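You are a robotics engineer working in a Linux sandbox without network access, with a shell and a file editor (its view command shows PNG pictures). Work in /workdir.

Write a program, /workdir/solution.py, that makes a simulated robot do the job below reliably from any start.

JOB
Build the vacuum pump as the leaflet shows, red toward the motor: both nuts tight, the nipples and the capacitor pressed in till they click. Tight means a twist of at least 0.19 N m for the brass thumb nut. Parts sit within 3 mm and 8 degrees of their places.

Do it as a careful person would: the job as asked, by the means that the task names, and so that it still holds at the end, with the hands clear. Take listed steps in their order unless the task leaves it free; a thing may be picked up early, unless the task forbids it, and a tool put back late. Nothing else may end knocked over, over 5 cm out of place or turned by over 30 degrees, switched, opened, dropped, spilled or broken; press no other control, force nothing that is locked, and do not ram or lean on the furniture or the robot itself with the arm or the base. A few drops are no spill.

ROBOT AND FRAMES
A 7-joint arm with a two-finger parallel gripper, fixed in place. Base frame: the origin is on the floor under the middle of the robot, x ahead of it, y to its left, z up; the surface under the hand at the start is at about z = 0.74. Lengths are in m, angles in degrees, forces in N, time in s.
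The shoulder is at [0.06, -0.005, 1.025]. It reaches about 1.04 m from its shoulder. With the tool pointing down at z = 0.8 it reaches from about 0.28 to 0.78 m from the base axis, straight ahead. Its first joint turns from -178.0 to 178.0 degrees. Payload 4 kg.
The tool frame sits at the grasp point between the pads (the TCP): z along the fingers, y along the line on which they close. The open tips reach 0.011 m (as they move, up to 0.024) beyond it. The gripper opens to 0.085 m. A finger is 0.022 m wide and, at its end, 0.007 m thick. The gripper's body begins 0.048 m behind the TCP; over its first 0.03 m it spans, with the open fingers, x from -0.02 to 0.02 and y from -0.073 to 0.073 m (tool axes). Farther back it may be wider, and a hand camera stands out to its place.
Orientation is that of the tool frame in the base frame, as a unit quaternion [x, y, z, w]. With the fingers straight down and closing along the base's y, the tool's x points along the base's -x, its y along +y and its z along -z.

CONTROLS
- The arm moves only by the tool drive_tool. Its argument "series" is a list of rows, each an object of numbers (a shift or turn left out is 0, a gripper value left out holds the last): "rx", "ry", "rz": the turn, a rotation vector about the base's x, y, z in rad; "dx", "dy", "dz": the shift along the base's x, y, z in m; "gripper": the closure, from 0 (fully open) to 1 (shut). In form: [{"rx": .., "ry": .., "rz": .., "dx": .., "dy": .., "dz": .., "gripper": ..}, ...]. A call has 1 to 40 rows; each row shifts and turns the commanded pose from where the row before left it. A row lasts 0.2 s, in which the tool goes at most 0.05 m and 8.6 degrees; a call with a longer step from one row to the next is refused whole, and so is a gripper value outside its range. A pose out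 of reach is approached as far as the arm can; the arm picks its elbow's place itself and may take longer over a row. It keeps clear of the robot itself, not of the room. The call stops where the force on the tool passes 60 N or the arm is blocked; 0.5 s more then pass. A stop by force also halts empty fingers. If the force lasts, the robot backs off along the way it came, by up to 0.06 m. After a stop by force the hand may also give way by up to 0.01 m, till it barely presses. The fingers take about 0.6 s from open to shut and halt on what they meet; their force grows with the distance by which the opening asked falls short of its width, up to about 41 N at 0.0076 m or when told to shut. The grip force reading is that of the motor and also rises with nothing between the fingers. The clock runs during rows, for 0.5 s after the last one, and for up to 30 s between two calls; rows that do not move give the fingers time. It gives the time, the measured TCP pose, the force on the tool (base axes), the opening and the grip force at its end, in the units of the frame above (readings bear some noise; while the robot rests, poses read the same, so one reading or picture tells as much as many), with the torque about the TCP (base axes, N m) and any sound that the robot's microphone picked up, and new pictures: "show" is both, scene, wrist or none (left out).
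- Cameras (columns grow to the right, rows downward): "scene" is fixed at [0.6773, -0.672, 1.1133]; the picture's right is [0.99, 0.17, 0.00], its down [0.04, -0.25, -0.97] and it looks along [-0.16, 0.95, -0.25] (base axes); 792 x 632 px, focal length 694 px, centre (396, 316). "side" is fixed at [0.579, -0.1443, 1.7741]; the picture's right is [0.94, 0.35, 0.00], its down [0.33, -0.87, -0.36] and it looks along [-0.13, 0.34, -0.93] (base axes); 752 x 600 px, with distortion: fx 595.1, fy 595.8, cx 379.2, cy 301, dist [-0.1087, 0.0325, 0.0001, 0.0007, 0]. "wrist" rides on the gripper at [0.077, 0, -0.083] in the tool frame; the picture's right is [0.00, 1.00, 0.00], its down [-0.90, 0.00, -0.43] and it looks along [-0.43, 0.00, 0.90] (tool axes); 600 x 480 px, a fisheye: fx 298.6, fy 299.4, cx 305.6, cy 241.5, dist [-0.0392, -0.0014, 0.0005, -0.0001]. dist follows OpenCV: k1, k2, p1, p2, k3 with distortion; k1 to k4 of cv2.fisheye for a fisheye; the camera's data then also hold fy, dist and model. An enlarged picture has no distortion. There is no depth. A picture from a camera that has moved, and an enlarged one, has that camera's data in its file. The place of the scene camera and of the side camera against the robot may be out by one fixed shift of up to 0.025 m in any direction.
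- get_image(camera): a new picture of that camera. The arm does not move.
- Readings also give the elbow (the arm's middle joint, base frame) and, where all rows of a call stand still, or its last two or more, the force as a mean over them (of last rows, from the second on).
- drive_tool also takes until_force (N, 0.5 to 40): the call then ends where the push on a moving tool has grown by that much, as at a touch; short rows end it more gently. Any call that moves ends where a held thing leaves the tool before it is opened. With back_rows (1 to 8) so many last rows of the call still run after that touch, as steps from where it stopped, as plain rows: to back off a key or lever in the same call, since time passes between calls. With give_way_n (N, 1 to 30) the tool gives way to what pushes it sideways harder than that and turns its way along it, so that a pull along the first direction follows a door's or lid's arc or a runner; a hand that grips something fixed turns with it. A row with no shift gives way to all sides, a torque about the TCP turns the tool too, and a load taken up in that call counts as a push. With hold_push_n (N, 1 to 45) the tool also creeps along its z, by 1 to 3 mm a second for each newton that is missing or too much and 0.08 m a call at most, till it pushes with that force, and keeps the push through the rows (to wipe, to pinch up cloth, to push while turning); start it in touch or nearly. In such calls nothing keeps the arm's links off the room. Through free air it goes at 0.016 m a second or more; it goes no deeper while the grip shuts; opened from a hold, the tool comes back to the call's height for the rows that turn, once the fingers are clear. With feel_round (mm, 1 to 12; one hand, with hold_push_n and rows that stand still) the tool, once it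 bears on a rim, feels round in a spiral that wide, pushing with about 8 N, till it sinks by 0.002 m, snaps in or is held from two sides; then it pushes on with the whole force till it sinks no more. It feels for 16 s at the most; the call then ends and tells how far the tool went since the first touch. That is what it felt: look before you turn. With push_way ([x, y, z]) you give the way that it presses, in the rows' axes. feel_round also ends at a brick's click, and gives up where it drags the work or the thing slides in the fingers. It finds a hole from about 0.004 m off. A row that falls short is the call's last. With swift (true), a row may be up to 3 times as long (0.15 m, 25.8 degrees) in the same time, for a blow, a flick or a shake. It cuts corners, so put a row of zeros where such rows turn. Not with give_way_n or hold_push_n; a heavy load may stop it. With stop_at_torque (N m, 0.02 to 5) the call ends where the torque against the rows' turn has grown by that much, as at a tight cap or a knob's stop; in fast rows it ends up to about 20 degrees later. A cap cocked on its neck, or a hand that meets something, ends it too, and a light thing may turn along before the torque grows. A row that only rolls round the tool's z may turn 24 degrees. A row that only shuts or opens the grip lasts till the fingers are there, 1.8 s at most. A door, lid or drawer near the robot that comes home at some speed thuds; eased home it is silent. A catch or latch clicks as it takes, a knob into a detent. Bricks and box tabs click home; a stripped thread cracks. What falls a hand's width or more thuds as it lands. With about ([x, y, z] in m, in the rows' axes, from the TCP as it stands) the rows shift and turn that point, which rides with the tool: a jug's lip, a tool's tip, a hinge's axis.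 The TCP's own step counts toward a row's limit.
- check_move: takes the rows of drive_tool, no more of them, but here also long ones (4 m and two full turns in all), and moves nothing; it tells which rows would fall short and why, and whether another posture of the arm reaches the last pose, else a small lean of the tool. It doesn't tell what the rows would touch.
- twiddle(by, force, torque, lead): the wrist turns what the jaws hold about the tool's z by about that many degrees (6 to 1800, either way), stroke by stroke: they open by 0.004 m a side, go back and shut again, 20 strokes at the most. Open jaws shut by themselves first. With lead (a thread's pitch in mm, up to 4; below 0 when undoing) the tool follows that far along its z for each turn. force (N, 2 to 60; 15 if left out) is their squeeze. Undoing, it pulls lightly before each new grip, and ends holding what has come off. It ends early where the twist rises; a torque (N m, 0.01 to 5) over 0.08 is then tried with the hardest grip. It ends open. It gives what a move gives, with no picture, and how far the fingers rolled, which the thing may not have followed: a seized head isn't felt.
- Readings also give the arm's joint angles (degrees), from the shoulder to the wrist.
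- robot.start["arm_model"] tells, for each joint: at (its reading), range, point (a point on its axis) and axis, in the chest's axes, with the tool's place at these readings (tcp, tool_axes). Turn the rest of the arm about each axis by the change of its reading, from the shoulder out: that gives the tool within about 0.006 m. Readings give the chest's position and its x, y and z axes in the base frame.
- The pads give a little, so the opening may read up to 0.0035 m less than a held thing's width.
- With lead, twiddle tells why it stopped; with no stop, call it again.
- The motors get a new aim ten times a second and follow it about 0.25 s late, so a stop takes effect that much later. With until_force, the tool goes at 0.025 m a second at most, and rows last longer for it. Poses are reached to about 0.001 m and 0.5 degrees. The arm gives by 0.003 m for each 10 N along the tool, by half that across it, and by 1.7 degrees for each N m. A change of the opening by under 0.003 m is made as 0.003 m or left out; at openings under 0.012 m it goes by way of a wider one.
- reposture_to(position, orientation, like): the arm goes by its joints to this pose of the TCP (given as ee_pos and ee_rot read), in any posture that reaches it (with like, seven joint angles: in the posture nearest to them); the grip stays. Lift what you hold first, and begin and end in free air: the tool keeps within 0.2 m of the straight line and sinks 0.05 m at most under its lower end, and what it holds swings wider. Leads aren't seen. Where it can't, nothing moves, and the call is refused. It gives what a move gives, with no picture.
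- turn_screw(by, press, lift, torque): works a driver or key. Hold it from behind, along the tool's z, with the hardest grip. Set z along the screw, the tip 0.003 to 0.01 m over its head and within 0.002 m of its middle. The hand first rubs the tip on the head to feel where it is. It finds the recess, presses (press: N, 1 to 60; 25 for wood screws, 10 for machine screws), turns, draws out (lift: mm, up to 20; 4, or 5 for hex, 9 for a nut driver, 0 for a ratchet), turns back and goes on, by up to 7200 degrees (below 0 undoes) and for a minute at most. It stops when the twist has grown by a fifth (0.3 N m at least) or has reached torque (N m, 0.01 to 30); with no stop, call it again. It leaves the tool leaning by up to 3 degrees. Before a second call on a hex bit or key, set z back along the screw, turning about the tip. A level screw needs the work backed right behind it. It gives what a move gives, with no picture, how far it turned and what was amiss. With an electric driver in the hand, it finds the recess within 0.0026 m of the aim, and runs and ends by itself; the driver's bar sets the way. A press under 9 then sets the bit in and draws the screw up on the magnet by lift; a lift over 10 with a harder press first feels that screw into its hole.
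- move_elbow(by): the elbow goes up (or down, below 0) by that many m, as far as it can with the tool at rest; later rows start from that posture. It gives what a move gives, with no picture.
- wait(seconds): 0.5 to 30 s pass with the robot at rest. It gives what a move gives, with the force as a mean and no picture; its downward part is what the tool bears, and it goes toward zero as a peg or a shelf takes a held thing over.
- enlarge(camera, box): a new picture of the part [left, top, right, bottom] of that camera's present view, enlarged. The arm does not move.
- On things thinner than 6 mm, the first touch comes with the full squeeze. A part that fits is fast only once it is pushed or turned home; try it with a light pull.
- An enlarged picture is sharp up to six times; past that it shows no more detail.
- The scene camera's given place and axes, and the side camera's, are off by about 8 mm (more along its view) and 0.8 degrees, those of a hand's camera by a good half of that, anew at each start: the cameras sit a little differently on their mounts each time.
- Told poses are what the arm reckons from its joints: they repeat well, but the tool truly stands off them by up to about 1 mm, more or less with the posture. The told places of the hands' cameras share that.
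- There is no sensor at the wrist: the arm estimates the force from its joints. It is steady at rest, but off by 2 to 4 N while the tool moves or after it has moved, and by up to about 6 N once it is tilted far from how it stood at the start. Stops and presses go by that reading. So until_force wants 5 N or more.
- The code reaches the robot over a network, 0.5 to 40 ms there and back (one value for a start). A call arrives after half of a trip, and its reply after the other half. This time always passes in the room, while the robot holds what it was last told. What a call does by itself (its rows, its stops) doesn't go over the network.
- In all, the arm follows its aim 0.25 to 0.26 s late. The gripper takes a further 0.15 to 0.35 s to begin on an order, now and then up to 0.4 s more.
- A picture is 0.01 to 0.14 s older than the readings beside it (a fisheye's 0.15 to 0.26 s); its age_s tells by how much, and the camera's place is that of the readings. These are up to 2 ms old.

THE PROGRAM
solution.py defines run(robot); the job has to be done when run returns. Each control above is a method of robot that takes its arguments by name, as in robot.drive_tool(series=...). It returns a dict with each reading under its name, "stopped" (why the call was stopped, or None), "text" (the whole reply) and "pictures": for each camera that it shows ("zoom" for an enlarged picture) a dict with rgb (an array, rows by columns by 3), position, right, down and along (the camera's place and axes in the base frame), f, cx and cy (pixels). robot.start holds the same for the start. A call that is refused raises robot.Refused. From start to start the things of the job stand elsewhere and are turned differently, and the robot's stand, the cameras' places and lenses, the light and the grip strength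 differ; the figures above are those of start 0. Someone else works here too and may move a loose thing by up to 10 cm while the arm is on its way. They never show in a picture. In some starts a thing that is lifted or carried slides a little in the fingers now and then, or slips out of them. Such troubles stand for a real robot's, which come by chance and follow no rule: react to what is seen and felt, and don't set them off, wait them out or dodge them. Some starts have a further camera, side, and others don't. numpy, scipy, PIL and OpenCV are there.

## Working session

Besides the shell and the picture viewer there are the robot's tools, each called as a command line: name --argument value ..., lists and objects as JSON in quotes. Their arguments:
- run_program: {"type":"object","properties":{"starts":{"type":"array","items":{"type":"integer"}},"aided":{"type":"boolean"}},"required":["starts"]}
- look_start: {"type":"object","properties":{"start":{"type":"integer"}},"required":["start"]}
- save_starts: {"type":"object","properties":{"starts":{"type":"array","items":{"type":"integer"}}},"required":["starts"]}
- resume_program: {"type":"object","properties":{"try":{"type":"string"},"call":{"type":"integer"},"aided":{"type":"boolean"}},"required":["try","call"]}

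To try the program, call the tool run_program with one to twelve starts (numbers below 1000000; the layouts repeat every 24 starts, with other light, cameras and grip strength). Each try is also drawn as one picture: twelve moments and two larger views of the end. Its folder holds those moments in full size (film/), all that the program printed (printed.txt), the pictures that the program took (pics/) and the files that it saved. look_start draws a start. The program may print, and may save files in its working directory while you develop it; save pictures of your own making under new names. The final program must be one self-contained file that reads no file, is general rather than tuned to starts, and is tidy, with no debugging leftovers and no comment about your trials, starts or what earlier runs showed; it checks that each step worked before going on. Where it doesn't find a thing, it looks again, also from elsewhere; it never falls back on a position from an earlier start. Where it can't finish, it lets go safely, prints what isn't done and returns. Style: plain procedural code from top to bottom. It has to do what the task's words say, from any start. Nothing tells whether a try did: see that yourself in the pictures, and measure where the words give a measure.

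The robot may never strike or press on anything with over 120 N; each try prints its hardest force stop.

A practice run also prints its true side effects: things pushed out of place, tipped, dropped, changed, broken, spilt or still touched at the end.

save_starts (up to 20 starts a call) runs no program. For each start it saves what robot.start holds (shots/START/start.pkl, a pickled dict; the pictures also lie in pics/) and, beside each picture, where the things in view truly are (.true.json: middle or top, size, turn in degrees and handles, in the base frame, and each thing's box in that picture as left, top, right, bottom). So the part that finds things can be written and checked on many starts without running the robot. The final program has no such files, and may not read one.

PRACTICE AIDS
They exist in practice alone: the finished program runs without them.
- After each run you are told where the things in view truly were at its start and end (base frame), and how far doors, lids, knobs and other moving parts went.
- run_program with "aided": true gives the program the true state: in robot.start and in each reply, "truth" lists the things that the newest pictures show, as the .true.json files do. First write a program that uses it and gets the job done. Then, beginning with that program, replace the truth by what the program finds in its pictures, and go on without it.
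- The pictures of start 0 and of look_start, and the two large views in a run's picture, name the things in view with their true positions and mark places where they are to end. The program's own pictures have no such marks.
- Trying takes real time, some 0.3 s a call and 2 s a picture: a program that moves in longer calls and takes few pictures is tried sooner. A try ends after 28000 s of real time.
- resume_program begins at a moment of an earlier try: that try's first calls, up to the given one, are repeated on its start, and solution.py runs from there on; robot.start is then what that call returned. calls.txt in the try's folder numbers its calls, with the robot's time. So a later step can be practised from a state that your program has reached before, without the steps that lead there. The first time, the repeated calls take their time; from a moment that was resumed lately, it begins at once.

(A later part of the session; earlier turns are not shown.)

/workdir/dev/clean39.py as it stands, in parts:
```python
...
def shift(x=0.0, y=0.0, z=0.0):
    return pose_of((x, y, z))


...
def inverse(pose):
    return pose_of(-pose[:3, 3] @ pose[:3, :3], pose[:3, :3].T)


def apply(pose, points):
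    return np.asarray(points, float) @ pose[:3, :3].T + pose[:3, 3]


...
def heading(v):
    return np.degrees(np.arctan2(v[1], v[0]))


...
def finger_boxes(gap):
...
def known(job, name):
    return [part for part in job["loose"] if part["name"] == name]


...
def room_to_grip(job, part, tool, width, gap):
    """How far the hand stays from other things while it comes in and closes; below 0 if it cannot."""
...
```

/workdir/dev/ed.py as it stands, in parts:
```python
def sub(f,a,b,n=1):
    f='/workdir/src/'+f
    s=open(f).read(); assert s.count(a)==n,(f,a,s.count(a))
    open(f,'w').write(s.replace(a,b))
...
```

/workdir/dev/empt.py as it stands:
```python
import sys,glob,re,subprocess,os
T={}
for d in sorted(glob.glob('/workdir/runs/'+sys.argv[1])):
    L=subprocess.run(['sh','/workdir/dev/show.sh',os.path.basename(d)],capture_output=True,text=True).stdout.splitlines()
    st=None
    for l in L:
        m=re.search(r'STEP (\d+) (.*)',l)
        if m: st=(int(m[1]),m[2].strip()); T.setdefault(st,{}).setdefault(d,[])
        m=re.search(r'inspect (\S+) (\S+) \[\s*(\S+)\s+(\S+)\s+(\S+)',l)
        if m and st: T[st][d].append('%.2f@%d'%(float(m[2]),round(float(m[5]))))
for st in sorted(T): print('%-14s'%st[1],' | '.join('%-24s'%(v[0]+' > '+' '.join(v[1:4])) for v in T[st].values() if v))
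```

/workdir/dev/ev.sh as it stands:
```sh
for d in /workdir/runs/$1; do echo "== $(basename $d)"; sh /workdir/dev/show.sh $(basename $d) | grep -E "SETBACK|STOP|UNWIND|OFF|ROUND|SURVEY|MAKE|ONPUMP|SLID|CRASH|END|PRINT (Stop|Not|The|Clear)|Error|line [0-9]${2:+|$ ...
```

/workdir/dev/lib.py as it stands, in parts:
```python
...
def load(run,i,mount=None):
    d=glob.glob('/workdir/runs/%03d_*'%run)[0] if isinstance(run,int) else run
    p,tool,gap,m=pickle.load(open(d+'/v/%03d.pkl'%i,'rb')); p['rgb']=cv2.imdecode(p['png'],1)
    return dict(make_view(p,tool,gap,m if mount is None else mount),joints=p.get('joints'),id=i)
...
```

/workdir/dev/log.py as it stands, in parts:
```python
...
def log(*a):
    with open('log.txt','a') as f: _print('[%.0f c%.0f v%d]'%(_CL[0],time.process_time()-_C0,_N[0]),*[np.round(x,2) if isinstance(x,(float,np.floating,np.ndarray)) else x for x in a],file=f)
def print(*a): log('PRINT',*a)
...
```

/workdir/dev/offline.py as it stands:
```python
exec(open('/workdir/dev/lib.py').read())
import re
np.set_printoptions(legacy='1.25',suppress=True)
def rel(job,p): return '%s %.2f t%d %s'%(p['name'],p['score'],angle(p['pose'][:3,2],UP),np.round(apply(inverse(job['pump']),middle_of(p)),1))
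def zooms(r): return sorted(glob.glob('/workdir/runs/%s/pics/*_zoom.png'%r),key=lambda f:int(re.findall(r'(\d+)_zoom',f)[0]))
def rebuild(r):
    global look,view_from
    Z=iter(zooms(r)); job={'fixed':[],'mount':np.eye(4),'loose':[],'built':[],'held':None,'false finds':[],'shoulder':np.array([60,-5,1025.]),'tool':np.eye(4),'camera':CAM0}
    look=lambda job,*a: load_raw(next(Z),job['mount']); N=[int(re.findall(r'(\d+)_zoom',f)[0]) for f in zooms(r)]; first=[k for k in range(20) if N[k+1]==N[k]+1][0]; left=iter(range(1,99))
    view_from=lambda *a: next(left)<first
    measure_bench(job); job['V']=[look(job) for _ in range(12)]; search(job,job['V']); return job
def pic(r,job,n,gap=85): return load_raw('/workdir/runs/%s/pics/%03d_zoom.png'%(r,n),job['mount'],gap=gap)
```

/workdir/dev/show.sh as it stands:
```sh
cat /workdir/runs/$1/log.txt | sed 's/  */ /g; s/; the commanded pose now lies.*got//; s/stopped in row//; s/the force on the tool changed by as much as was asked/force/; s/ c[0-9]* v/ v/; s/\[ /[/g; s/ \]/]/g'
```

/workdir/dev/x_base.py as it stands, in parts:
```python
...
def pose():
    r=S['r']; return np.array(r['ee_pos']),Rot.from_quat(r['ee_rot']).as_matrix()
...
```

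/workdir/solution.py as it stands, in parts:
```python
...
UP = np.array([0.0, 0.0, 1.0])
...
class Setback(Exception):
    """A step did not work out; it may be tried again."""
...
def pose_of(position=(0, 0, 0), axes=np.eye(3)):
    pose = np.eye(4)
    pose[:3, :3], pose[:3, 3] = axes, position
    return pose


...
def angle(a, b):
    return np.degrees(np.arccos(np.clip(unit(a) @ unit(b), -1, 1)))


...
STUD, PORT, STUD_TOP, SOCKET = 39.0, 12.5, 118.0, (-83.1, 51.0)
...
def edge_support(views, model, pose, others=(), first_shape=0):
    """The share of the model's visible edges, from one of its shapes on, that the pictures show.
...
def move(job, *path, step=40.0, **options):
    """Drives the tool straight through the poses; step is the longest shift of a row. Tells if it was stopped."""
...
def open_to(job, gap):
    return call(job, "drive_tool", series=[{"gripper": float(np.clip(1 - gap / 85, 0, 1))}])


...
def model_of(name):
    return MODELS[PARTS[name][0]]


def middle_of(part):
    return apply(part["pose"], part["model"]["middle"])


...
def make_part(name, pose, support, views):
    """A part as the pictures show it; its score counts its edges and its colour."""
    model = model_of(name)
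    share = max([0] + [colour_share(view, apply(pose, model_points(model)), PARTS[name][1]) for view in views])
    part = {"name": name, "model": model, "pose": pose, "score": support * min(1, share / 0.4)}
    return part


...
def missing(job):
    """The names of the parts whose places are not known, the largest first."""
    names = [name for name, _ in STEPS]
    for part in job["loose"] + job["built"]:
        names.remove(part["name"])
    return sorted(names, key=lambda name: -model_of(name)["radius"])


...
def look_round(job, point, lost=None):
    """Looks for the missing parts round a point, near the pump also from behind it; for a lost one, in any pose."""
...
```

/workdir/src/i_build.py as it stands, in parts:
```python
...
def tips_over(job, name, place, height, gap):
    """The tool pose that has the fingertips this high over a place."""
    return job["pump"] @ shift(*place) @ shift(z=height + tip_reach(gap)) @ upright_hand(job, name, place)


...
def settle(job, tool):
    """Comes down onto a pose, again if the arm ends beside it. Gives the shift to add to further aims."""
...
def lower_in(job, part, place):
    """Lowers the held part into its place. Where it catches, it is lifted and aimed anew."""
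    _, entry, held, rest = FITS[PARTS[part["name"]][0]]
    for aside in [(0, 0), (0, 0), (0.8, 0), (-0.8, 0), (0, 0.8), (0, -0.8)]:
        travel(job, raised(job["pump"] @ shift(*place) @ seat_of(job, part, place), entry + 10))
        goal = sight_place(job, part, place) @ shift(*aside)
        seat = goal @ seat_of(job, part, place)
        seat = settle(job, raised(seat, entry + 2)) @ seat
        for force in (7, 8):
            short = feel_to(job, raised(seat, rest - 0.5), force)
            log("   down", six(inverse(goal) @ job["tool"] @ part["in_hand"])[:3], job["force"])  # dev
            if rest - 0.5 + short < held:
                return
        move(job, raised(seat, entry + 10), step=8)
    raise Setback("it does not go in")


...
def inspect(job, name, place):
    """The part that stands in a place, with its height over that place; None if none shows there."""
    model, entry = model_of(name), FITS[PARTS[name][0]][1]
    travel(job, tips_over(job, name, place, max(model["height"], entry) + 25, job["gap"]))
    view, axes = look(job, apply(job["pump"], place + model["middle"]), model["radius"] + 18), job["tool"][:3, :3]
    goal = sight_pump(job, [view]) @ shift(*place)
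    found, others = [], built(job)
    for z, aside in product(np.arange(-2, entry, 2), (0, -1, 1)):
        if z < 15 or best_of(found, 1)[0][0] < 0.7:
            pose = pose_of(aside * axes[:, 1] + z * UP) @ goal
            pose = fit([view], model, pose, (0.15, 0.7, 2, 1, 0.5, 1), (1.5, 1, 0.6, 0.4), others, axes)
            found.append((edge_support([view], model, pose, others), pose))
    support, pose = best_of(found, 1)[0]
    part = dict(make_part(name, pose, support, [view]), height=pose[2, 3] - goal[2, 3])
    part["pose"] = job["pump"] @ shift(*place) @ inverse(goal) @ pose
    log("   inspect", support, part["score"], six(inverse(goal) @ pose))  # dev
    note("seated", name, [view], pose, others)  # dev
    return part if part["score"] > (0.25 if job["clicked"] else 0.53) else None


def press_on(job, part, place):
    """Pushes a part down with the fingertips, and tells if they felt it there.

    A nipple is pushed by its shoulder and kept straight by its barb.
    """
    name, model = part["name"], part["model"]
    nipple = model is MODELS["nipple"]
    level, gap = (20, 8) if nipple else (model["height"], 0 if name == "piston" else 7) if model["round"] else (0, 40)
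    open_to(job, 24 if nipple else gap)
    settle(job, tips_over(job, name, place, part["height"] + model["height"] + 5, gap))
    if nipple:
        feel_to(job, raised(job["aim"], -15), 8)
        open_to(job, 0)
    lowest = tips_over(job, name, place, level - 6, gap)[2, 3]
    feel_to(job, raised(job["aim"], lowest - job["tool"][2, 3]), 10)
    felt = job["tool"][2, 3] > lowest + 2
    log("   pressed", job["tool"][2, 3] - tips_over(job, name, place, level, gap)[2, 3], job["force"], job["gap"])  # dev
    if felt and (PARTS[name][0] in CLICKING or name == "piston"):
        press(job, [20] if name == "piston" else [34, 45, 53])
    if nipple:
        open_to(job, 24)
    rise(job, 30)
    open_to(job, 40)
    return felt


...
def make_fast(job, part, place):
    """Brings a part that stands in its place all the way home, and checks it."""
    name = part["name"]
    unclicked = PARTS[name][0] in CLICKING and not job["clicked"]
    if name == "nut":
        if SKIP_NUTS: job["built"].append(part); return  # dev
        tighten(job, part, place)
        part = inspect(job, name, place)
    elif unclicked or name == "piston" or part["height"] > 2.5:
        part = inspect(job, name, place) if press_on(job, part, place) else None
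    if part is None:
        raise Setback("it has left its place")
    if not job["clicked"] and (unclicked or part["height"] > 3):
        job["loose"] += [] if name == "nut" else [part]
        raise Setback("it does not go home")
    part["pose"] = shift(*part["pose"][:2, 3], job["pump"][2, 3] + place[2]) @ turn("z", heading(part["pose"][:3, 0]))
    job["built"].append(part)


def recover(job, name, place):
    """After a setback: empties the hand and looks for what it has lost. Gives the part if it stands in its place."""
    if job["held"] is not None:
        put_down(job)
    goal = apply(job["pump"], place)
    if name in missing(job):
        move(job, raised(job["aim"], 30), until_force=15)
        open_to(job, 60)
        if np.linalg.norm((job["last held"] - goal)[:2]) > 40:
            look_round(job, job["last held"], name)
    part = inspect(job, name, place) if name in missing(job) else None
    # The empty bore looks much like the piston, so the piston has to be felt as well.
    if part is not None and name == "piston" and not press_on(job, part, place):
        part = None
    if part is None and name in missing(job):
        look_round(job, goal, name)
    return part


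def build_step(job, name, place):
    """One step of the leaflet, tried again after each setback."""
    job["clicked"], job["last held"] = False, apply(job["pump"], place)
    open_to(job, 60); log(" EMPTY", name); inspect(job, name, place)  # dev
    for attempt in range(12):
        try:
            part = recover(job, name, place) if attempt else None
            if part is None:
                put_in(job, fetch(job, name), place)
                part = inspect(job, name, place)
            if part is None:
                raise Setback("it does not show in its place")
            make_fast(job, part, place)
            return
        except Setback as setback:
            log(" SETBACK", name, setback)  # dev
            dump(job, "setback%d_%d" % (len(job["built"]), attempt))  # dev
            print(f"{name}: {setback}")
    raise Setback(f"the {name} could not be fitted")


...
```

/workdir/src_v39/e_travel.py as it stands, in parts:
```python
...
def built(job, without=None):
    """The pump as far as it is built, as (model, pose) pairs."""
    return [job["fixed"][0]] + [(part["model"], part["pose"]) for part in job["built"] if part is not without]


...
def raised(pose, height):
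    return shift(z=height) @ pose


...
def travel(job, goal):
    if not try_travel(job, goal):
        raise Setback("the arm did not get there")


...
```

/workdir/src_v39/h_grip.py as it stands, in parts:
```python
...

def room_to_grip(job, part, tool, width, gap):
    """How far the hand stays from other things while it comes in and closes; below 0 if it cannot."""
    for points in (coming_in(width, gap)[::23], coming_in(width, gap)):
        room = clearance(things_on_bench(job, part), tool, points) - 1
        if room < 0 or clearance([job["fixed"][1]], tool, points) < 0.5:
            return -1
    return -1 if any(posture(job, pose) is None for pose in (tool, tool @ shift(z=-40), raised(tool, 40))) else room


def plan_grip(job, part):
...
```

```bash
cd /workdir && sh dev/show.sh 041_start308 | awk '/STEP 0/{p=1} /STEP 1/{exit} p' | grep -v -E "pump \[|settle|PRINT" | cut -c1-130 | head -70; ls runs/041_start308/pics | grep zoom.png | sed -n 24,50p | cut -c1-3 | tr '\n' ' '; ls runs/041_start308 | head -30 | tr '\n' ' '; cat dev/log.py | head -70
```

```text
[55 v12] STEP 0 piston
[58 v12] EMPTY piston
[61 v14] inspect 0.45 0.45 [0.11 -0.06 -4.33 0.25 -0.31 0.]
[90 v26] SURVEY [] [0.81, 0.97, 0.9, 0.95, 0.93, 0.87, 1.05, 0.63, 0.62, 0.87, 0.94, 0.99, 0.98, 0.98, 0.92]
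[119 v28] close piston 0.77 1
[119 v28] take piston [-25. -81. 10.] tilt 1 slant 1 (14, 26)
[139 v29] hover 0.83 [0.05 0.34 -0.04]
[142 v29] at grip [-0.37 0.96 -1.08 -0.09 0.05 -0.1] [-1.1 -1.8 -1.4]
[143 v29] gap 14.0 14
[149 v30] held 0.67 [-0.19 0.55 -0. 0. -0.06 -0.03]
[149 v30] held 0.78 [-0.49 0.54 0.74 -0.26 -1.17 -0.01]
[149 v30] held 0.8 [-0.49 0.53 0.75 -0.23 -1.19 -0.06]
[150 v31] STOP  1: the held thing left the tool; the commanded pose is now the measured one | None [-0.6 -1.8 0.3]
[150 v31] SETBACK piston it slipped out of the fingers
[156 v33] inspect 0.4 0.4 [-0.08 -0.68 12.34 1.21 0.38 0.02]
[171 v37] ONPUMP 0.88 [-0.27 0.23 43.85 15.87 -7.71 45.21]
[171 v37] ROUND []
[207 v39] close piston 0.67 17
[218 v41] closer piston 0.9 17
[218 v41] take piston [-0. -2. 52.] tilt 17 slant 3 (14, 26)
[230 v42] hover 0.9 [0.19 -0.02 -0.]
[234 v42] at grip [0.96 -0.57 -17.07 0.24 0.49 -0.37] [-2.6 -5.1 0.3]
[234 v42] gap 26.0 14
[235 v42] SETBACK piston the fingers did not get round it
[240 v44] close piston 0.62 17
[258 v46] closer piston 0.88 17
[258 v46] take piston [-0. -2. 52.] tilt 17 slant 2 (14, 26)
[268 v47] hover 0.89 [-0.03 0.05 0.]
[272 v47] at grip [-0.54 -0.96 -14.98 0.23 0.09 0.08] [-3.3 -2.4 3.4]
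[272 v47] gap 26.0 14
[273 v47] SETBACK piston the fingers did not get round it
[278 v49] close piston 0.64 17
[295 v51] closer piston 0.89 17
[295 v51] take piston [-0. -2. 52.] tilt 17 slant 2 (14, 26)
[306 v52] hover 0.9 [0.04 -0.04 0.]
[309 v52] at grip [0.29 -0.8 -16.84 0.08 0.27 -0.29] [-1.3 -2.9 0.5]
[309 v52] gap 26.0 14
[311 v52] SETBACK piston the fingers did not get round it
[316 v54] close piston 0.62 17
[333 v56] closer piston 0.86 17
[333 v56] MAKE DRAG piston [24.78 -24.72 0.]
[358 v58] close piston 0.61 4
[380 v60] closer piston 0.6 4
[397 v64] ROUND ['piston']
[453 v76] SURVEY [] [0.87, 0.99, 0.93, 0.95, 0.97, 0.84, 0.62, 0.65, 0.97, 0.84, 0.94, 0.99, 0.93, 0.9, 0.59]
[491 v78] close piston 0.3 87
[514 v80] ROUND ['piston']
[551 v92] SURVEY [] [0.83, 0.97, 0.88, 0.94, 0.9, 0.81, 0.62, 0.62, 0.92, 0.94, 0.96, 0.97, 0.97, 0.97, 0.39]
[592 v94] close piston 0.29 90
[639 v106] ONPUMP 0.58 [-206.43 193.67 6.91 117.28 81.67 -53.45]
[639 v106] SURVEY [] [0.81, 0.97, 0.92, 0.96, 0.93, 0.85, 0.64, 0.64, 0.87, 0.93, 0.96, 0.94, 0.98, 0.88, 0.58]
[677 v108] close piston 0.45 90
[699 v110] closer piston 0.28 93
[706 v112] ROUND []
[706 v112] SETBACK piston it is nowhere to be seen
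[732 v114] close piston 0.36 90
[759 v116] closer piston 0.2 93
[786 v128] SURVEY [] [0.85, 0.96, 0.92, 0.96, 0.92, 0.81, 0.62, 0.65, 0.88, 0.95, 0.95, 0.99, 0.95, 0.91, 0.44]
[824 v130] close piston 0.35 65
[864 v142] SURVEY [] [0.83, 0.98, 0.89, 0.95, 0.89, 0.81, 0.61, 0.62, 0.89, 0.87, 0.93, 0.95, 0.97, 0.93, 0.45]
[902 v144] close piston 0.26 90
[942 v156] ONPUMP 0.58 [149.23 178.12 6.91 99.5 97.21 -45.35]
[942 v156] SURVEY [] [0.81, 0.98, 0.92, 0.97, 0.92, 0.83, 0.64, 0.64, 0.89, 0.94, 0.98, 0.97, 0.98, 0.89, 0.58]
[981 v158] close piston 0.34 84
[1006 v160] ROUND ['piston']
[1006 v160] SETBACK piston it is nowhere to be seen
[1030 v162] inspect 0.59 0.59 [-0.08 -0.1 0.95 1.35 0.21 0.01]
[1038 v162] pressed -0.63 [-0.2 -3.5 9.1] 0.0
[1039 v162] press 20 79.15 [-3.5 -4.9 19.4] False
[1047 v162] pressed -0.43 [-1.9 -4. 1.] 0.0
086 087 092 095 100 100 100 100 100 101 101 101 101 102 102 103 103 103 104 104 104 105 105 105 105 106 106 calls.txt film film.png job0.pkl job1.pkl job2.pkl job3.pkl job4.pkl log.txt notes.pkl pics printed.txt replies.txt setback0_0.pkl setback0_1.pkl setback0_2.pkl setback0_3.pkl setback0_4.pkl setback0_5.pkl setback2_0.pkl setback3_0.pkl setback4_0.pkl setback4_1.pkl setback4_10.pkl setback4_11.pkl setback4_2.pkl setback4_3.pkl setback4_4.pkl setback4_5.pkl setback4_6.pkl 

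# ======== dev logging
import pickle,time,os,sys,traceback
np.set_printoptions(suppress=True,linewidth=250,legacy='1.25')
_mv=make_view; _N=[0]; _T0=time.time(); _C0=time.process_time(); _CL=[0]; _J=[0]; SKIP_NUTS=False; DEBUG=False; LIMIT=1400
def six(T): return np.round(np.r_[T[:3,3],np.degrees(Rotation.from_matrix(T[:3,:3]).as_rotvec())],2)
_print=print
def log(*a):
    with open('log.txt','a') as f: _print('[%.0f c%.0f v%d]'%(_CL[0],time.process_time()-_C0,_N[0]),*[np.round(x,2) if isinstance(x,(float,np.floating,np.ndarray)) else x for x in a],file=f)
def print(*a): log('PRINT',*a)
def make_view(picture,tool,gap,mount):
    v=_mv(picture,tool,gap,mount)
    _N[0]+=1; v['id']=_N[0]
    os.makedirs('v',exist_ok=True)
    p={k:x for k,x in picture.items() if k!='rgb'}; p['png']=cv2.imencode('.png',np.asarray(picture['rgb']),[cv2.IMWRITE_PNG_COMPRESSION,1])[1]
    p['joints']=_J[0]
    pickle.dump((p,tool,gap,mount),open('v/%03d.pkl'%_N[0],'wb'))
    return v
_kr=keep_readings
def keep_readings(job,reply):
    if SKIP_NUTS and reply['clock']>LIMIT: raise RuntimeError('too long')
    _kr(job,reply); _CL[0]=reply['clock']; _J[0]=job['joints']
    if (reply.get('stopped') and 'as much as was asked' not in reply['stopped']) or reply.get('heard'): log('  STOP',reply.get('stopped'),'|',reply.get('heard'),job['force'])
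    with open('replies.txt','a') as f: _print(reply.get('text'),'\n',file=f)
def dump(job,name):
    for p in job['loose']+job['built']+[job['held'] or {}]: p.pop('views',0)
    pickle.dump({k:v for k,v in job.items() if k not in('robot','lens')},open(name+'.pkl','wb'))
_NOTES=[]
def note(tag,name,views,pose,others=()):
    key=lambda m:[k for k in MODELS if MODELS[k] is m][0]
    _NOTES.append((tag,name,[v['id'] for v in views],pose.copy(),[(key(m),p) for m,p in others])); pickle.dump(_NOTES,open('notes.pkl','wb'))
_run=run
def run(robot):
    try: _run(robot)
    except Exception: log('CRASH',traceback.format_exc())
    log('END real %.0f'%(time.time()-_T0))

STRESS=0; _call=call; _DROPPED=set(); _RNG=[None]
def call(job,control,**a):
    h=job['held']
    if STRESS and control=='drive_tool' and h is not None and len(a)==1 and len(a['series'])>6 and len(job['built']) not in _DROPPED:
        _RNG[0]=_RNG[0] or np.random.default_rng(int(abs(job['mount'][0,3])*1e6)+int(STRESS*1000))
        if _RNG[0].random()<STRESS:
            _DROPPED.add(len(job['built'])); rows=a['series']; k=int(_RNG[0].integers(0,len(rows)-1))
            _call(job,control,series=rows[:k]+[dict(rows[k],gripper=1-(h['width']+6)/85)]+rows[k+1:k+3])
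            r=dict(_call(job,control,series=[{'gripper':min(1,1-(h['width']-9)/85)}])); r['stopped']='dropped'
            log(' STOP DROP',h['name'],k,len(rows),np.round(apply(inverse(job['pump']),job['tool'][:3,3]))); return r
    return _call(job,control,**a)
```

```bash
cd /workdir && sed -n 1,52p src/e_travel.py; cat > /tmp/w/t11.py <<'EOF'
exec(open('/workdir/dev/offline.py').read())
job=pickle.load(open('/workdir/runs/041_start308/setback0_3.pkl','rb'))
studs=np.array([(x,0,z) for x in(-39,39) for z in range(60,119,2)],float)
for t in job['failed grips']:
    l=inverse(job['pump'])@t
    print('closing',round(heading(l[:3,1])),np.round(l[:3,3],1),'room',round(room_to_grip(job,known(job,'piston')[0],t,14,26),1),end=' stud distance by back:')
    for back in (0,8,15,17,20,25):
        p=apply(inverse(l@shift(z=-back)),studs)
        print(round(min(np.linalg.norm(np.maximum(np.abs(apply(f,p))-h,0),axis=1).min() for f,h in finger_boxes(26))-3,1),end=' ')
    print()
EOF
python3 /tmp/w/t11.py
```

```text
# ---------------------------------------------------------------- keeping clear of things

def distance_to(model, pose, points):
    """The least distance of the points from the model, holes not counted; at most 50."""
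    points = apply(inverse(pose), points)
    points = points[np.linalg.norm(points - model["middle"], axis=1) < model["radius"] + 60]
    least = 50.0
    for shape in model["shapes"]:
        if len(points) and not shape["cut"]:
            local = points if shape["frame"] is None else apply(inverse(shape["frame"]), points)
            radii, heights = shape["profile"][:, :1], shape["profile"][:, 1:2]
            out = core_distance(shape, local) - np.maximum(radii[1:], radii[:-1])
            over = np.maximum(heights[:-1] - local[:, 2], local[:, 2] - heights[1:])
            gaps = np.where((out > 0) & (over > 0), np.hypot(out, over), np.maximum(out, over))
            least = min(least, gaps.min())
    return least


def built(job, without=None):
    """The pump as far as it is built, as (model, pose) pairs."""
    return [job["fixed"][0]] + [(part["model"], part["pose"]) for part in job["built"] if part is not without]


def obstacles(job, without=None):
    """Every known thing as a (model, pose) pair."""
    parts = [part for part in job["loose"] + job["built"] if part is not without]
    return job["fixed"] + [(part["model"], part["pose"]) for part in parts]


def clearance(things, tool, points):
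    world = apply(tool, points)
    low, high = world.min(axis=0), world.max(axis=0)
    return min([distance_to(model, pose, world) for model, pose in things
                if np.linalg.norm(pose[:3, 3] - np.clip(pose[:3, 3], low, high)) < 2 * model["radius"] + 25] + [50.0])


def raised(pose, height):
    return shift(z=height) @ pose


def carried_points(job):
    """The hand's points, with those of the part that it holds."""
    part = job["held"]
    points = hand_points(job["gap"])
    return points if part is None else np.vstack([points, apply(part["in_hand"], model_points(part["model"]))])


def reposture(job, tool):
    call(job, "reposture_to", position=(tool[:3, 3] / 1000).tolist(), like=posture(job, tool).tolist(),
         orientation=Rotation.from_matrix(tool[:3, :3]).as_quat().tolist())
    job["aim"], job["still"] = tool, False

closing 0 [-0.7 -7.9 82.1] room 0.1 stud distance by back:-3.0 -3.0 -3.0 -3.0 -0.4 4.1 
closing 0 [-0.7 -8.  82.1] room 0.0 stud distance by back:-3.0 -3.0 -3.0 -3.0 -0.3 4.3 
closing -1 [-0.7 -8.  82. ] room -1 stud distance by back:-3.0 -3.0 -3.0 -3.0 -0.4 4.1 
```

```bash
cd /workdir && cat > /tmp/w/e3.py <<'EOF'
exec(open('/workdir/dev/ed.py').read())
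sub('h_grip.py','''def room_to_grip(job, part, tool, width, gap):
''','''def meets_studs(job, tool, gap):
    """Tells if the fingers, coming in, would meet a stud, which is thin enough to pass between the hand's points."""
    studs = apply(inverse(tool) @ job["pump"], list(product((-STUD, STUD), [0], np.arange(STUD_TOP, 56, -4))))
    studs = np.vstack([studs + back * UP for back in (0, 8, 18, 32)])
    return any((np.abs(apply(frame, studs)) < half + 3.5).all(axis=1).any() for frame, half in finger_boxes(gap))


def room_to_grip(job, part, tool, width, gap):
''')
sub('h_grip.py','''            return -1
    return -1 if any(posture''','''            return -1
    if meets_studs(job, tool, gap) or meets_studs(job, tool, width):
        return -1
    return -1 if any(posture''')
sub('i_build.py','''    found, others = [], built(job)
    for z, aside''','''    found, others = [(0, goal)], built(job)
    for z, aside''')
sub('i_build.py','''            found.append((edge_support([view], model, pose, others), pose))
''','''            # A fit that ends below the place has found the part underneath.
            if pose[2, 3] > goal[2, 3] - 3:
                found.append((edge_support([view], model, pose, others), pose))
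''')
sub('i_build.py','''def press_on(job, part, place):
    """Pushes a part down with the fingertips, and tells if they felt it there.
''','''def press_on(job, name, place, height):
    """Pushes a part that stands this high over its place down with the fingertips. Tells if they felt it.
''')
sub('i_build.py','''    name, model = part["name"], part["model"]
    nipple =''','''    model = model_of(name)
    nipple =''')
sub('i_build.py','''place, part["height"] + model["height"] + 5, gap))''','''place, height + model["height"] + 5, gap))''')
sub('i_build.py','''if press_on(job, part, place) else None''','''if press_on(job, name, place, part["height"]) else None''')
sub('i_build.py','''def recover(job, name, place):
''','''def feel_for_piston(job, place):
    """Gives the piston, pushed straight, if it has fallen into its bore; the empty bore looks too much like it."""
    for part in known(job, "piston"):
        aside = np.linalg.norm((middle_of(part) - apply(job["pump"], place))[:2])
        if part["score"] > 0.65 and (aside > 6 or angle(part["pose"][:3, 2], UP) > 35):
            return None
    travel(job, tips_over(job, "piston", place, 60, job["gap"]))
    part = inspect(job, "piston", place) if press_on(job, "piston", place, 25) else None
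    if part is not None:
        job["loose"] = [other for other in job["loose"] if other["name"] != "piston"]
    return part


def recover(job, name, place):
''')
sub('i_build.py','''    part = inspect(job, name, place) if name in missing(job) else None
    # The empty bore looks much like the piston, so the piston has to be felt as well.
    if part is not None and name == "piston" and not press_on(job, part, place):
        part = None
    if part is None and name in missing(job):
        look_round(job, goal, name)
    return part
''','''    part = inspect(job, name, place) if name in missing(job) and name != "piston" else None
    if part is None and name in missing(job):
        look_round(job, goal, name)
    return feel_for_piston(job, place) if name == "piston" else part
''')
sub('i_build.py','''    open_to(job, 60); log(" EMPTY", name); inspect(job, name, place)  # dev
''','''    if PROBE and name == "valve plate": open_to(job, 60); log(" EMPTY", name); inspect(job, name, place)  # dev
''')
sub('i_build.py','''        seat = settle(job, raised(seat, entry + 2)) @ seat
''','''        drop_over(job, raised(seat, entry + 4))  # dev
        seat = settle(job, raised(seat, entry + 2)) @ seat
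''')
EOF
python3 /tmp/w/e3.py; cat >> dev/log.py <<'EOF'

PROBE=False; OVER=0; ASIDE=3
def drop_over(job,tool):
    n=len(job['built'])
    if not OVER or n in _DROPPED: return
    _RNG[0]=_RNG[0] or np.random.default_rng(int(abs(job['mount'][0,3])*1e6)+int(OVER*1000)); _DROPPED.add(n)
    if n and _RNG[0].random()>OVER: return
    h=job['held']; d=np.r_[_RNG[0].normal(0,ASIDE/2,2),_RNG[0].uniform(0,8)]
    move(job,pose_of(d)@tool,step=4); open_to(job,h['width']+6); open_to(job,max(0,h['width']-9)) if not h['model']['round'] and False else None
    log(' STOP DROP',h['name'],d); job['last held']=job['tool'][:3,3]; job['held']=None
    raise Setback('it slipped out of the fingers')
EOF
sh dev/mk.sh; echo 'PROBE=True; OVER=0.5' >> solution.py; sed -n '/^def travel/,/^def /p' src/e_travel.py
```

```text
def travel(job, goal):
    if not try_travel(job, goal):
        raise Setback("the arm did not get there")


def arrived(job, goal):
```

run_program --starts '[308,25,303,59,4,296]' --aided true

```text
start 308: the program ran to its end; ended at 3808 s after 1966 calls; force stops 0; side effects: none; picture: runs/042_start308/film.png
truly, at the start (base frame, m): piston middle [0.455, 0.238, 0.759], turned 26.0 degrees; diaphragm middle [0.409, 0.551, 0.764], turned 7.0 degrees; chamber plate middle [0.255, 0.592, 0.756], turned 39.0 degrees; valve plate middle [0.266, 0.301, 0.755], turned -26.0 degrees; red valve middle [0.38, 0.3, 0.757], turned 62.0 degrees; blue valve middle [0.399, 0.389, 0.757], turned -168.0 degrees; pump gasket middle [0.42, 0.479, 0.759], turned -45.0 degrees; pump head middle [0.727, 0.232, 0.76], turned 53.0 degrees; steel collar middle [0.807, 0.04, 0.754], turned 45.0 degrees; steel collar middle [0.656, -0.042, 0.754], turned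 -7.0 degrees; brass thumb nut middle [0.538, 0.45, 0.757], turned 35.0 degrees; brass thumb nut middle [0.613, 0.091, 0.757], turned 69.0 degrees; red hose nipple middle [0.796, 0.123, 0.758], turned 54.0 degrees; blue hose nipple middle [0.668, 0.083, 0.758], turned -64.0 degrees; motor capacitor middle [0.595, -0.001, 0.762], turned 149.0 degrees
truly, at the end (base frame, m): piston middle [0.546, 0.267, 0.797], turned -44.0 degrees; diaphragm middle [0.546, 0.267, 0.813], turned -38.0 degrees; chamber plate middle [0.546, 0.268, 0.815], turned -38.0 degrees; valve plate middle [0.477, 0.266, 0.776], turned 139.0 degrees; red valve middle [0.381, 0.3, 0.757], turned 62.0 degrees; blue valve middle [0.399, 0.389, 0.757], turned -168.0 degrees; pump gasket middle [0.42, 0.479, 0.759], turned -45.0 degrees; pump head middle [0.727, 0.232, 0.76], turned 53.0 degrees; steel collar middle [0.807, 0.041, 0.754], turned 45.0 degrees; steel collar middle [0.656, -0.042, 0.754], turned -7.0 degrees; brass thumb nut middle [0.538, 0.451, 0.757], turned 35.0 degrees; brass thumb nut middle [0.613, 0.091, 0.757], turned 69.0 degrees; red hose nipple middle [0.797, 0.123, 0.758], turned -7.0 degrees; blue hose nipple middle [0.67, 0.083, 0.758], turned -6.0 degrees; motor capacitor middle [0.594, 0.0, 0.763], turned 147.0 degrees; pump body middle [0.528, 0.301, 0.809], turned -38.0 degrees

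start 25: the program ran to its end; ended at 1591 s after 824 calls; force stops 0; side effects: none; picture: runs/042_start25/film.png
truly, at the start (base frame, m): piston middle [0.331, 0.208, 0.759], turned 121.0 degrees; diaphragm middle [0.324, 0.434, 0.763], turned 139.0 degrees; chamber plate middle [0.095, 0.516, 0.756], turned -82.0 degrees; valve plate middle [0.421, 0.153, 0.755], turned 41.0 degrees; red valve middle [0.404, 0.235, 0.757], turned -122.0 degrees; blue valve middle [0.314, 0.324, 0.757], turned -88.0 degrees; pump gasket middle [0.349, 0.48, 0.759], turned -45.0 degrees; pump head middle [0.629, 0.207, 0.76], turned -45.0 degrees; steel collar middle [0.641, -0.08, 0.744], turned -82.0 degrees; steel collar middle [0.61, 0.144, 0.754], turned 0.0 degrees; brass thumb nut middle [0.437, 0.074, 0.757], turned 71.0 degrees; brass thumb nut middle [0.545, 0.104, 0.757], turned 75.0 degrees; red hose nipple middle [0.716, 0.101, 0.758], turned -123.0 degrees; blue hose nipple middle [0.487, -0.002, 0.758], turned -50.0 degrees; motor capacitor middle [0.763, 0.131, 0.763], turned -160.0 degrees; pump body middle [0.445, 0.313, 0.809], turned -45.0 degrees
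truly, at the end (base frame, m): piston middle [0.459, 0.278, 0.797], turned 34.0 degrees; diaphragm middle [0.458, 0.277, 0.813], turned -45.0 degrees; chamber plate middle [0.459, 0.277, 0.815], turned 135.0 degrees; valve plate middle [0.459, 0.277, 0.826], turned -45.0 degrees; red valve middle [0.45, 0.286, 0.832], turned 46.0 degrees; blue valve middle [0.468, 0.268, 0.832], turned 168.0 degrees; pump gasket middle [0.459, 0.277, 0.832], turned 135.0 degrees; pump head middle [0.458, 0.277, 0.844], turned -45.0 degrees; steel collar middle [0.486, 0.25, 0.851], turned -97.0 degrees; steel collar middle [0.431, 0.305, 0.851], turned -71.0 degrees; brass thumb nut middle [0.486, 0.25, 0.862], turned -62.0 degrees; brass thumb nut middle [0.432, 0.305, 0.862], turned -41.0 degrees; red hose nipple middle [0.45, 0.286, 0.863], turned -153.0 degrees; blue hose nipple middle [0.467, 0.269, 0.863], turned -140.0 degrees; motor capacitor middle [0.437, 0.374, 0.785], turned 0.0 degrees; pump body middle [0.445, 0.313, 0.809], turned -45.0 degrees

start 303: the program ran to its end; ended at 1724 s after 877 calls; force stops 0; side effects: none; picture: runs/042_start303/film.png
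truly, at the start (base frame, m): piston middle [0.526, 0.307, 0.759], turned -90.0 degrees; diaphragm middle [0.681, 0.391, 0.763], turned -64.0 degrees; chamber plate middle [0.531, 0.472, 0.756], turned -90.0 degrees; valve plate middle [0.412, 0.49, 0.755], turned -126.0 degrees; red valve middle [0.451, 0.277, 0.757], turned -90.0 degrees; blue valve middle [0.503, 0.224, 0.757], turned -143.0 degrees; pump gasket middle [0.636, 0.342, 0.759], turned -90.0 degrees; pump head middle [0.677, -0.057, 0.76], turned -35.0 degrees; steel collar middle [0.426, 0.231, 0.754], turned -173.0 degrees; steel collar middle [0.696, -0.134, 0.754], turned -81.0 degrees; brass thumb nut middle [0.476, 0.058, 0.757], turned -74.0 degrees; brass thumb nut middle [0.518, -0.195, 0.757], turned -14.0 degrees; red hose nipple middle [0.542, -0.072, 0.758], turned 105.0 degrees; blue hose nipple middle [0.396, -0.176, 0.758], turned -154.0 degrees; motor capacitor middle [0.592, -0.096, 0.762], turned 10.0 degrees; pump body middle [0.586, 0.157, 0.809], turned -90.0 degrees
truly, at the end (base frame, m): piston middle [0.571, 0.122, 0.797], turned -33.0 degrees; diaphragm middle [0.57, 0.122, 0.813], turned -90.0 degrees; chamber plate middle [0.571, 0.122, 0.815], turned -90.0 degrees; valve plate middle [0.57, 0.122, 0.826], turned -90.0 degrees; red valve middle [0.57, 0.134, 0.832], turned -30.0 degrees; blue valve middle [0.571, 0.109, 0.832], turned 117.0 degrees; pump gasket middle [0.571, 0.122, 0.832], turned -89.0 degrees; pump head middle [0.57, 0.122, 0.844], turned -90.0 degrees; steel collar middle [0.571, 0.161, 0.851], turned 14.0 degrees; steel collar middle [0.571, 0.083, 0.851], turned 14.0 degrees; brass thumb nut middle [0.571, 0.161, 0.862], turned -19.0 degrees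; brass thumb nut middle [0.571, 0.083, 0.862], turned 32.0 degrees; red hose nipple middle [0.57, 0.134, 0.863], turned -70.0 degrees; blue hose nipple middle [0.57, 0.109, 0.863], turned -17.0 degrees; motor capacitor middle [0.623, 0.206, 0.784], turned 174.0 degrees; pump body middle [0.586, 0.157, 0.809], turned -90.0 degrees

start 59: the program ran to its end; ended at 2539 s after 1310 calls; force stops 0; side effects: none; picture: runs/042_start59/film.png
truly, at the start (base frame, m): piston middle [0.327, 0.38, 0.759], turned 36.0 degrees; diaphragm middle [0.172, 0.305, 0.757], turned -53.0 degrees; chamber plate middle [0.088, 0.457, 0.756], turned -164.0 degrees; valve plate middle [0.324, 0.612, 0.755], turned 35.0 degrees; red valve middle [0.371, 0.241, 0.757], turned -127.0 degrees; blue valve middle [0.264, 0.307, 0.757], turned 52.0 degrees; pump gasket middle [0.349, 0.479, 0.759], turned -45.0 degrees; pump head middle [0.746, 0.1, 0.76], turned 29.0 degrees; steel collar middle [0.385, 0.131, 0.754], turned 95.0 degrees; steel collar middle [0.673, 0.025, 0.754], turned 126.0 degrees; brass thumb nut middle [0.337, 0.198, 0.757], turned 162.0 degrees; brass thumb nut middle [0.596, 0.146, 0.757], turned 44.0 degrees; red hose nipple middle [0.523, 0.013, 0.758], turned 132.0 degrees; blue hose nipple middle [0.494, 0.031, 0.758], turned 19.0 degrees; motor capacitor middle [0.568, 0.004, 0.762], turned 31.0 degrees; pump body middle [0.445, 0.313, 0.809], turned -45.0 degrees
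truly, at the end (base frame, m): piston middle [0.459, 0.278, 0.797], turned -56.0 degrees; diaphragm middle [0.46, 0.278, 0.813], turned 135.0 degrees; chamber plate middle [0.459, 0.278, 0.815], turned 135.0 degrees; valve plate middle [0.459, 0.278, 0.826], turned -45.0 degrees; red valve middle [0.45, 0.286, 0.832], turned 88.0 degrees; blue valve middle [0.468, 0.269, 0.832], turned -42.0 degrees; pump gasket middle [0.459, 0.278, 0.832], turned 135.0 degrees; pump head middle [0.472, 0.293, 0.86], turned -44.0 degrees; steel collar middle [0.385, 0.131, 0.754], turned 95.0 degrees; steel collar middle [0.673, 0.025, 0.754], turned 126.0 degrees; brass thumb nut middle [0.337, 0.198, 0.757], turned 162.0 degrees; brass thumb nut middle [0.596, 0.146, 0.757], turned 44.0 degrees; red hose nipple middle [0.524, 0.014, 0.758], turned 46.0 degrees; blue hose nipple middle [0.494, 0.032, 0.758], turned 106.0 degrees; motor capacitor middle [0.568, 0.005, 0.763], turned 67.0 degrees

start 4: the program ran to its end; ended at 1365 s after 689 calls; force stops 1, the hardest at 60 N; side effects: none; picture: runs/042_start4/film.png
truly, at the start (base frame, m): piston middle [0.467, 0.23, 0.759], turned 139.0 degrees; diaphragm middle [0.221, 0.546, 0.757], turned 132.0 degrees; chamber plate middle [0.296, 0.395, 0.756], turned -41.0 degrees; valve plate middle [0.167, 0.461, 0.755], turned 140.0 degrees; red valve middle [0.359, 0.252, 0.757], turned 123.0 degrees; blue valve middle [0.395, 0.353, 0.757], turned 20.0 degrees; pump gasket middle [0.42, 0.479, 0.759], turned -45.0 degrees; pump head middle [0.715, 0.183, 0.76], turned 138.0 degrees; steel collar middle [0.484, 0.102, 0.754], turned -3.0 degrees; steel collar middle [0.668, -0.008, 0.754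], turned 140.0 degrees; brass thumb nut middle [0.641, 0.362, 0.757], turned -178.0 degrees; brass thumb nut middle [0.6, 0.023, 0.757], turned -175.0 degrees; red hose nipple middle [0.752, 0.081, 0.758], turned -40.0 degrees; blue hose nipple middle [0.636, -0.041, 0.758], turned 121.0 degrees; motor capacitor middle [0.627, 0.077, 0.762], turned 62.0 degrees; pump body middle [0.515, 0.313, 0.809], turned -45.0 degrees
truly, at the end (base frame, m): piston middle [0.53, 0.278, 0.797], turned 58.0 degrees; diaphragm middle [0.53, 0.278, 0.813], turned -45.0 degrees; chamber plate middle [0.53, 0.278, 0.815], turned 135.0 degrees; valve plate middle [0.53, 0.277, 0.826], turned -45.0 degrees; red valve middle [0.521, 0.286, 0.832], turned -144.0 degrees; blue valve middle [0.539, 0.269, 0.832], turned -25.0 degrees; pump gasket middle [0.53, 0.278, 0.832], turned 135.0 degrees; pump head middle [0.53, 0.278, 0.844], turned -45.0 degrees; steel collar middle [0.503, 0.305, 0.851], turned -69.0 degrees; steel collar middle [0.558, 0.25, 0.851], turned 94.0 degrees; brass thumb nut middle [0.502, 0.306, 0.862], turned 93.0 degrees; brass thumb nut middle [0.557, 0.25, 0.862], turned 82.0 degrees; red hose nipple middle [0.521, 0.287, 0.863], turned -108.0 degrees; blue hose nipple middle [0.538, 0.27, 0.863], turned -169.0 degrees; motor capacitor middle [0.508, 0.374, 0.784], turned -26.0 degrees; pump body middle [0.516, 0.313, 0.809], turned -45.0 degrees

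start 296: the program ran to its end; ended at 3017 s after 1668 calls; force stops 0; side effects: none; picture: runs/042_start296/film.png
truly, at the start (base frame, m): piston middle [0.557, 0.321, 0.759], turned 115.0 degrees; diaphragm middle [0.724, 0.438, 0.756], turned -12.0 degrees; chamber plate middle [0.47, 0.545, 0.756], turned -19.0 degrees; valve plate middle [0.395, 0.417, 0.755], turned 87.0 degrees; red valve middle [0.455, 0.3, 0.757], turned 138.0 degrees; blue valve middle [0.462, 0.126, 0.757], turned -75.0 degrees; pump gasket middle [0.636, 0.342, 0.759], turned -90.0 degrees; pump head middle [0.653, -0.057, 0.76], turned 88.0 degrees; steel collar middle [0.726, 0.155, 0.748], turned -89.0 degrees; steel collar middle [0.483, -0.111, 0.754], turned 14.0 degrees; brass thumb nut middle [0.424, -0.029, 0.757], turned 85.0 degrees; brass thumb nut middle [0.538, -0.154, 0.757], turned 5.0 degrees; red hose nipple middle [0.683, -0.155, 0.758], turned -164.0 degrees; blue hose nipple middle [0.416, -0.148, 0.758], turned 45.0 degrees; motor capacitor middle [0.476, -0.18, 0.762], turned 18.0 degrees; blue plug middle [0.48, -0.439, 0.746], turned 90.0 degrees
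truly, at the end (base frame, m): piston middle [0.571, 0.122, 0.797], turned 167.0 degrees; diaphragm middle [0.572, 0.122, 0.813], turned 90.0 degrees; chamber plate middle [0.572, 0.122, 0.815], turned 90.0 degrees; valve plate middle [0.571, 0.122, 0.826], turned 90.0 degrees; red valve middle [0.57, 0.134, 0.832], turned -178.0 degrees; blue valve middle [0.57, 0.109, 0.832], turned 125.0 degrees; pump gasket middle [0.572, 0.122, 0.832], turned 90.0 degrees; pump head middle [0.571, 0.123, 0.844], turned -90.0 degrees; steel collar middle [0.571, 0.083, 0.851], turned -133.0 degrees; steel collar middle [0.572, 0.161, 0.851], turned 113.0 degrees; brass thumb nut middle [0.571, 0.161, 0.862], turned 118.0 degrees; brass thumb nut middle [0.571, 0.083, 0.862], turned 38.0 degrees; red hose nipple middle [0.571, 0.135, 0.863], turned -95.0 degrees; blue hose nipple middle [0.571, 0.11, 0.863], turned -165.0 degrees; motor capacitor middle [0.623, 0.206, 0.784], turned -123.0 degrees; pump body middle [0.586, 0.157, 0.809], turned -90.0 degrees
```

```bash
cd /workdir && cp dev/clean39.py solution.py; python3 dev/empt.py '042*' | sed -n '1p;4p' | cut -c1-230; for s in 25 303 4 296; do W=70 sh dev/ev.sh 042_start$s | grep -v -E "slipped out|twist at|ROUND|END|ONPUMP" | sed -E 's/^\[([0-9]+) v[0-9]+\]/\1/; s/STOP DROP ([a-z ]+) \[.*/D:\1/; s/SETBACK/S:/' | tr '\n' ';' | cut -c1-1500; echo; done
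```

```text
piston         0.86@0 > 0.92@0          | 0.68@0 > 0.71@0          | 0.81@0 > 0.86@0          | 0.91@0 > 0.92@0          | 0.92@0 > 0.90@0          | 0.88@1 > 0.90@0         
valve plate    0.28@0 > 0.91@0          | 0.26@6 > 0.26@6 0.96@-1  | 0.30@4 > 0.95@0          | 0.28@1 > 0.37@38 0.09@43 0.08@33 | 0.40@7 > 0.90@0          | 0.39@3 > 0.36@3 0.93@0  
== 042_start25;84 SURVEY [];149 S: piston the fingers did not get round it;202 D:piston;358 D:chamber plate;395 D:valve plate;424 D:red valve;557 D:blue valve;594 D:gasket;627 D:head;1267 D:red nipple;1454 D:capacitor;1591 PRINT The pump is built.;

== 042_start303;88 SURVEY [];146 D:piston;290 D:diaphragm;323 D:chamber plate;427 D:blue valve;644 D:collar;702 MAKE DRAG collar [0.08 35. 0.];794 D:collar;1403 D:blue nipple;1497 D:capacitor;1724 PRINT The pump is built.;

== 042_start4;86 SURVEY [];142 D:piston;384 D:red valve;546 S: head it is no longer where it was;693 D:nut;1253 D:blue nipple;1341 D:capacitor;1354 STOP  5: the force on the tool passed its limit at 60 N (t;1365 PRINT The pump is built.;

== 042_start296;88 SURVEY [];141 D:piston;364 D:valve plate;401 MAKE ROOM collar;432 MAKE DRAG valve plate [17.55 30.28 0.];455 MAKE DRAG valve plate [17.55 30.28 0.];479 MAKE DRAG valve plate [17.55 30.28 0.];504 MAKE DRAG valve plate [17.55 30.28 0.];528 MAKE DRAG valve plate [17.55 30.28 0.];546 S: valve plate it could not be set upright;552 MAKE DRAG valve plate [17.55 30.28 0.];575 MAKE DRAG valve plate [17.55 30.28 0.];600 MAKE DRAG valve plate [17.55 30.28 0.];624 MAKE DRAG valve plate [17.55 30.28 0.];648 MAKE DRAG valve plate [17.55 30.28 0.];673 MAKE DRAG valve plate [17.55 30.28 0.];691 S: valve plate it could not be set upright;697 MAKE DRAG valve plate [17.55 30.28 0.];721 MAKE DRAG valve plate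 [17.55 30.28 0.];746 MAKE DRAG valve plate [17.55 30.28 0.];770 MAKE DRAG valve plate [17.55 30.28 0.];793 MAKE DRAG valve plate [17.55 30.28 0.];817 MAKE DRAG valve plate [17.55 30.28 0.];835 S: valve plate it could not be set upright;962 D:blue valve;1094 D:gasket;1122 MAKE DRAG gasket [-0.05 -35. 0.];1143 MAKE DRAG gasket [-0.05 -35. 0.];1165 MAKE DRAG gasket [-0.05 -35. 0.];1187 MAKE DRAG gasket [-0.05 -35. 0.];1208 MAKE DRAG gasket [-0.05 -35. 0.];1230 MAKE DRAG gasket [-0.05 -35. 0.];1246 S: gasket it could not be set upright;1252 MAKE DRAG gasket [-0.05 -35. 0.];1274 MAKE DRAG gasket [-0.05 -35. 0.];1296 MAKE DRAG gasket [-0.05 -35. 0.];1317 MAKE DRAG gasket [-0.05 -35. 0.];1340 MAKE DRAG gasket [-0.05 -35. 0.];1361 MAKE DRAG gasket [-0.05 -35. 0.];1376 S: gasket it
```

```bash
cd /workdir && sh dev/show.sh 042_start308 | awk '/STEP 3/{p=1} p' | grep -v -E "pump \[|settle|PRINT|held " | sed 's/\(SURVEY [^]]*]\).*/\1/' | cut -c1-110 | head -36; echo; sh dev/show.sh 042_start59 | awk '/STEP 7/{p=1} p' | grep -v -E "pump \[|settle|PRINT|held " | sed 's/\(SURVEY [^]]*]\).*/\1/' | cut -c1-110 | sed -n 7,28p
```

```text
[284 v51] STEP 3 valve plate
[286 v51] EMPTY valve plate
[288 v53] inspect 0.28 0.28 [0.27 1.66 0.63 0.14 -0.01 0.19]
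[298 v55] close valve plate 0.95 0
[298 v55] take valve plate [-202. -170. 5.] tilt 0 slant 0 (54, 66)
[305 v56] hover 0.97 [-0.09 0.23 -0.01]
[307 v56] at grip [-1.23 0.21 0.24 0.34 -0.04 0.02] [-0.4 -3.9 0.]
[308 v56] gap 54.0 54
[319 v58] STOP DROP valve plate [1. 0.67 6.06]
[319 v58] SETBACK valve plate it slipped out of the fingers
[323 v60] inspect 0.37 0.37 [0.17 0.63 38.42 0.87 0.36 0.]
[340 v64] ONPUMP 0.91 [-0.02 0.74 112.4 12.58 4.67 178.1]
[340 v64] ROUND []
[376 v66] close valve plate 0.94 9
[376 v66] take valve plate [1. 1. 118.] tilt 9 slant 9 (54, 66)
[382 v67] hover 0.9 [0.02 0.38 0.02]
[385 v67] at grip [-1.61 -0.03 0.19 0.24 -0.05 0.34] [-2.3 -3.1 0.7]
[386 v67] gap 54.0 54
[399 v69] down [0.03 0.11 47.08] [-2.7 -1.6 1.]
[400 v69] down [0.1 0.03 47.08] [-2.7 -1.6 0.7]
[410 v71] down [-0.08 0.33 47.52] [-2. -3.5 0.5]
[411 v71] down [0.06 0.33 47.52] [-1.3 -3.1 0.1]
[418 v73] down [-0.17 -0.06 47.11] [-3. -0.3 1.5]
[419 v73] down [0.04 -0.14 47.11] [-2.6 -0.5 1.2]
[428 v75] down [-0.11 0.12 47.22] [-2.2 -4.1 0.1]
[429 v75] down [-0.04 0.19 47.12] [-2.6 -4.5 -0.3]
[432 v77] SLID
[436 v77] down [-0.24 0.02 47.64] [-4. -3.1 -1.5]
[438 v77] down [-0.24 0.02 47.64] [-3.9 -3. -1.2]
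[441 v79] SLID
[445 v79] down [-0.2 0.02 48.1] [-3. -1.4 -0.8]
[446 v79] down [-0.13 -0.05 48.1] [-3. -1.2 -0.2]
[447 v79] SETBACK valve plate it does not go in
[451 v79] OFF [-0.28 -2.01 -13.76 0.39 -0.39 0.56] [16.2 49.3 2.6 76.1 -12.4 56.9 -68.]
[452 v79] OFF [-0.4 -2.34 -2.43 0.13 0.4 -0.15] [16.9 50.1 2.9 76.6 -11.9 55.4 -67.9]
[456 v80] put down [119.44 -8.43 16.26 -0.6 -0.15 165.02] [-1.3 -1.6 -0.6]

[722 v123] STOP DROP head [0.76 0.25 6.4]
[722 v123] SETBACK head it slipped out of the fingers
[726 v125] inspect 0.31 0.31 [0.09 1.96 8.51 -0.63 -0.11 0.05]
[745 v129] ONPUMP 0.12 [-20.11 47.98 39.69 77.63 -5.49 2.02]
[745 v129] ROUND ['head']
[802 v141] ONPUMP 0.68 [209.72 162.25 -2.84 -13.94 -73.95 -145.53]
[802 v141] SURVEY []
[842 v143] close head 0.03 60
[864 v145] ROUND ['head']
[893 v157] ONPUMP 0.45 [191.96 168.74 -11.7 -4.08 -80.9 -158.47]
[893 v157] SURVEY ['head']
[893 v157] SETBACK head it is nowhere to be seen
[932 v159] inspect 0.28 0.27 [0.18 0.57 1.54 -0.37 -0. 0.03]
[954 v163] ONPUMP 0.13 [-22.2 46.67 37.63 72.87 -3.06 1.58]
[954 v163] ROUND ['head']
[1012 v175] ONPUMP 0.59 [194.7 158.21 2.95 -5.76 76.8 151.32]
[1012 v175] SURVEY []
[1052 v177] close head 0.03 54
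[1074 v179] ROUND ['head']
[1102 v191] ONPUMP 0.5 [197.96 171.05 -15.77 -9.6 -77.79 -151.78]
[1102 v191] SURVEY []
[1141 v193] close head 0.06 59
```

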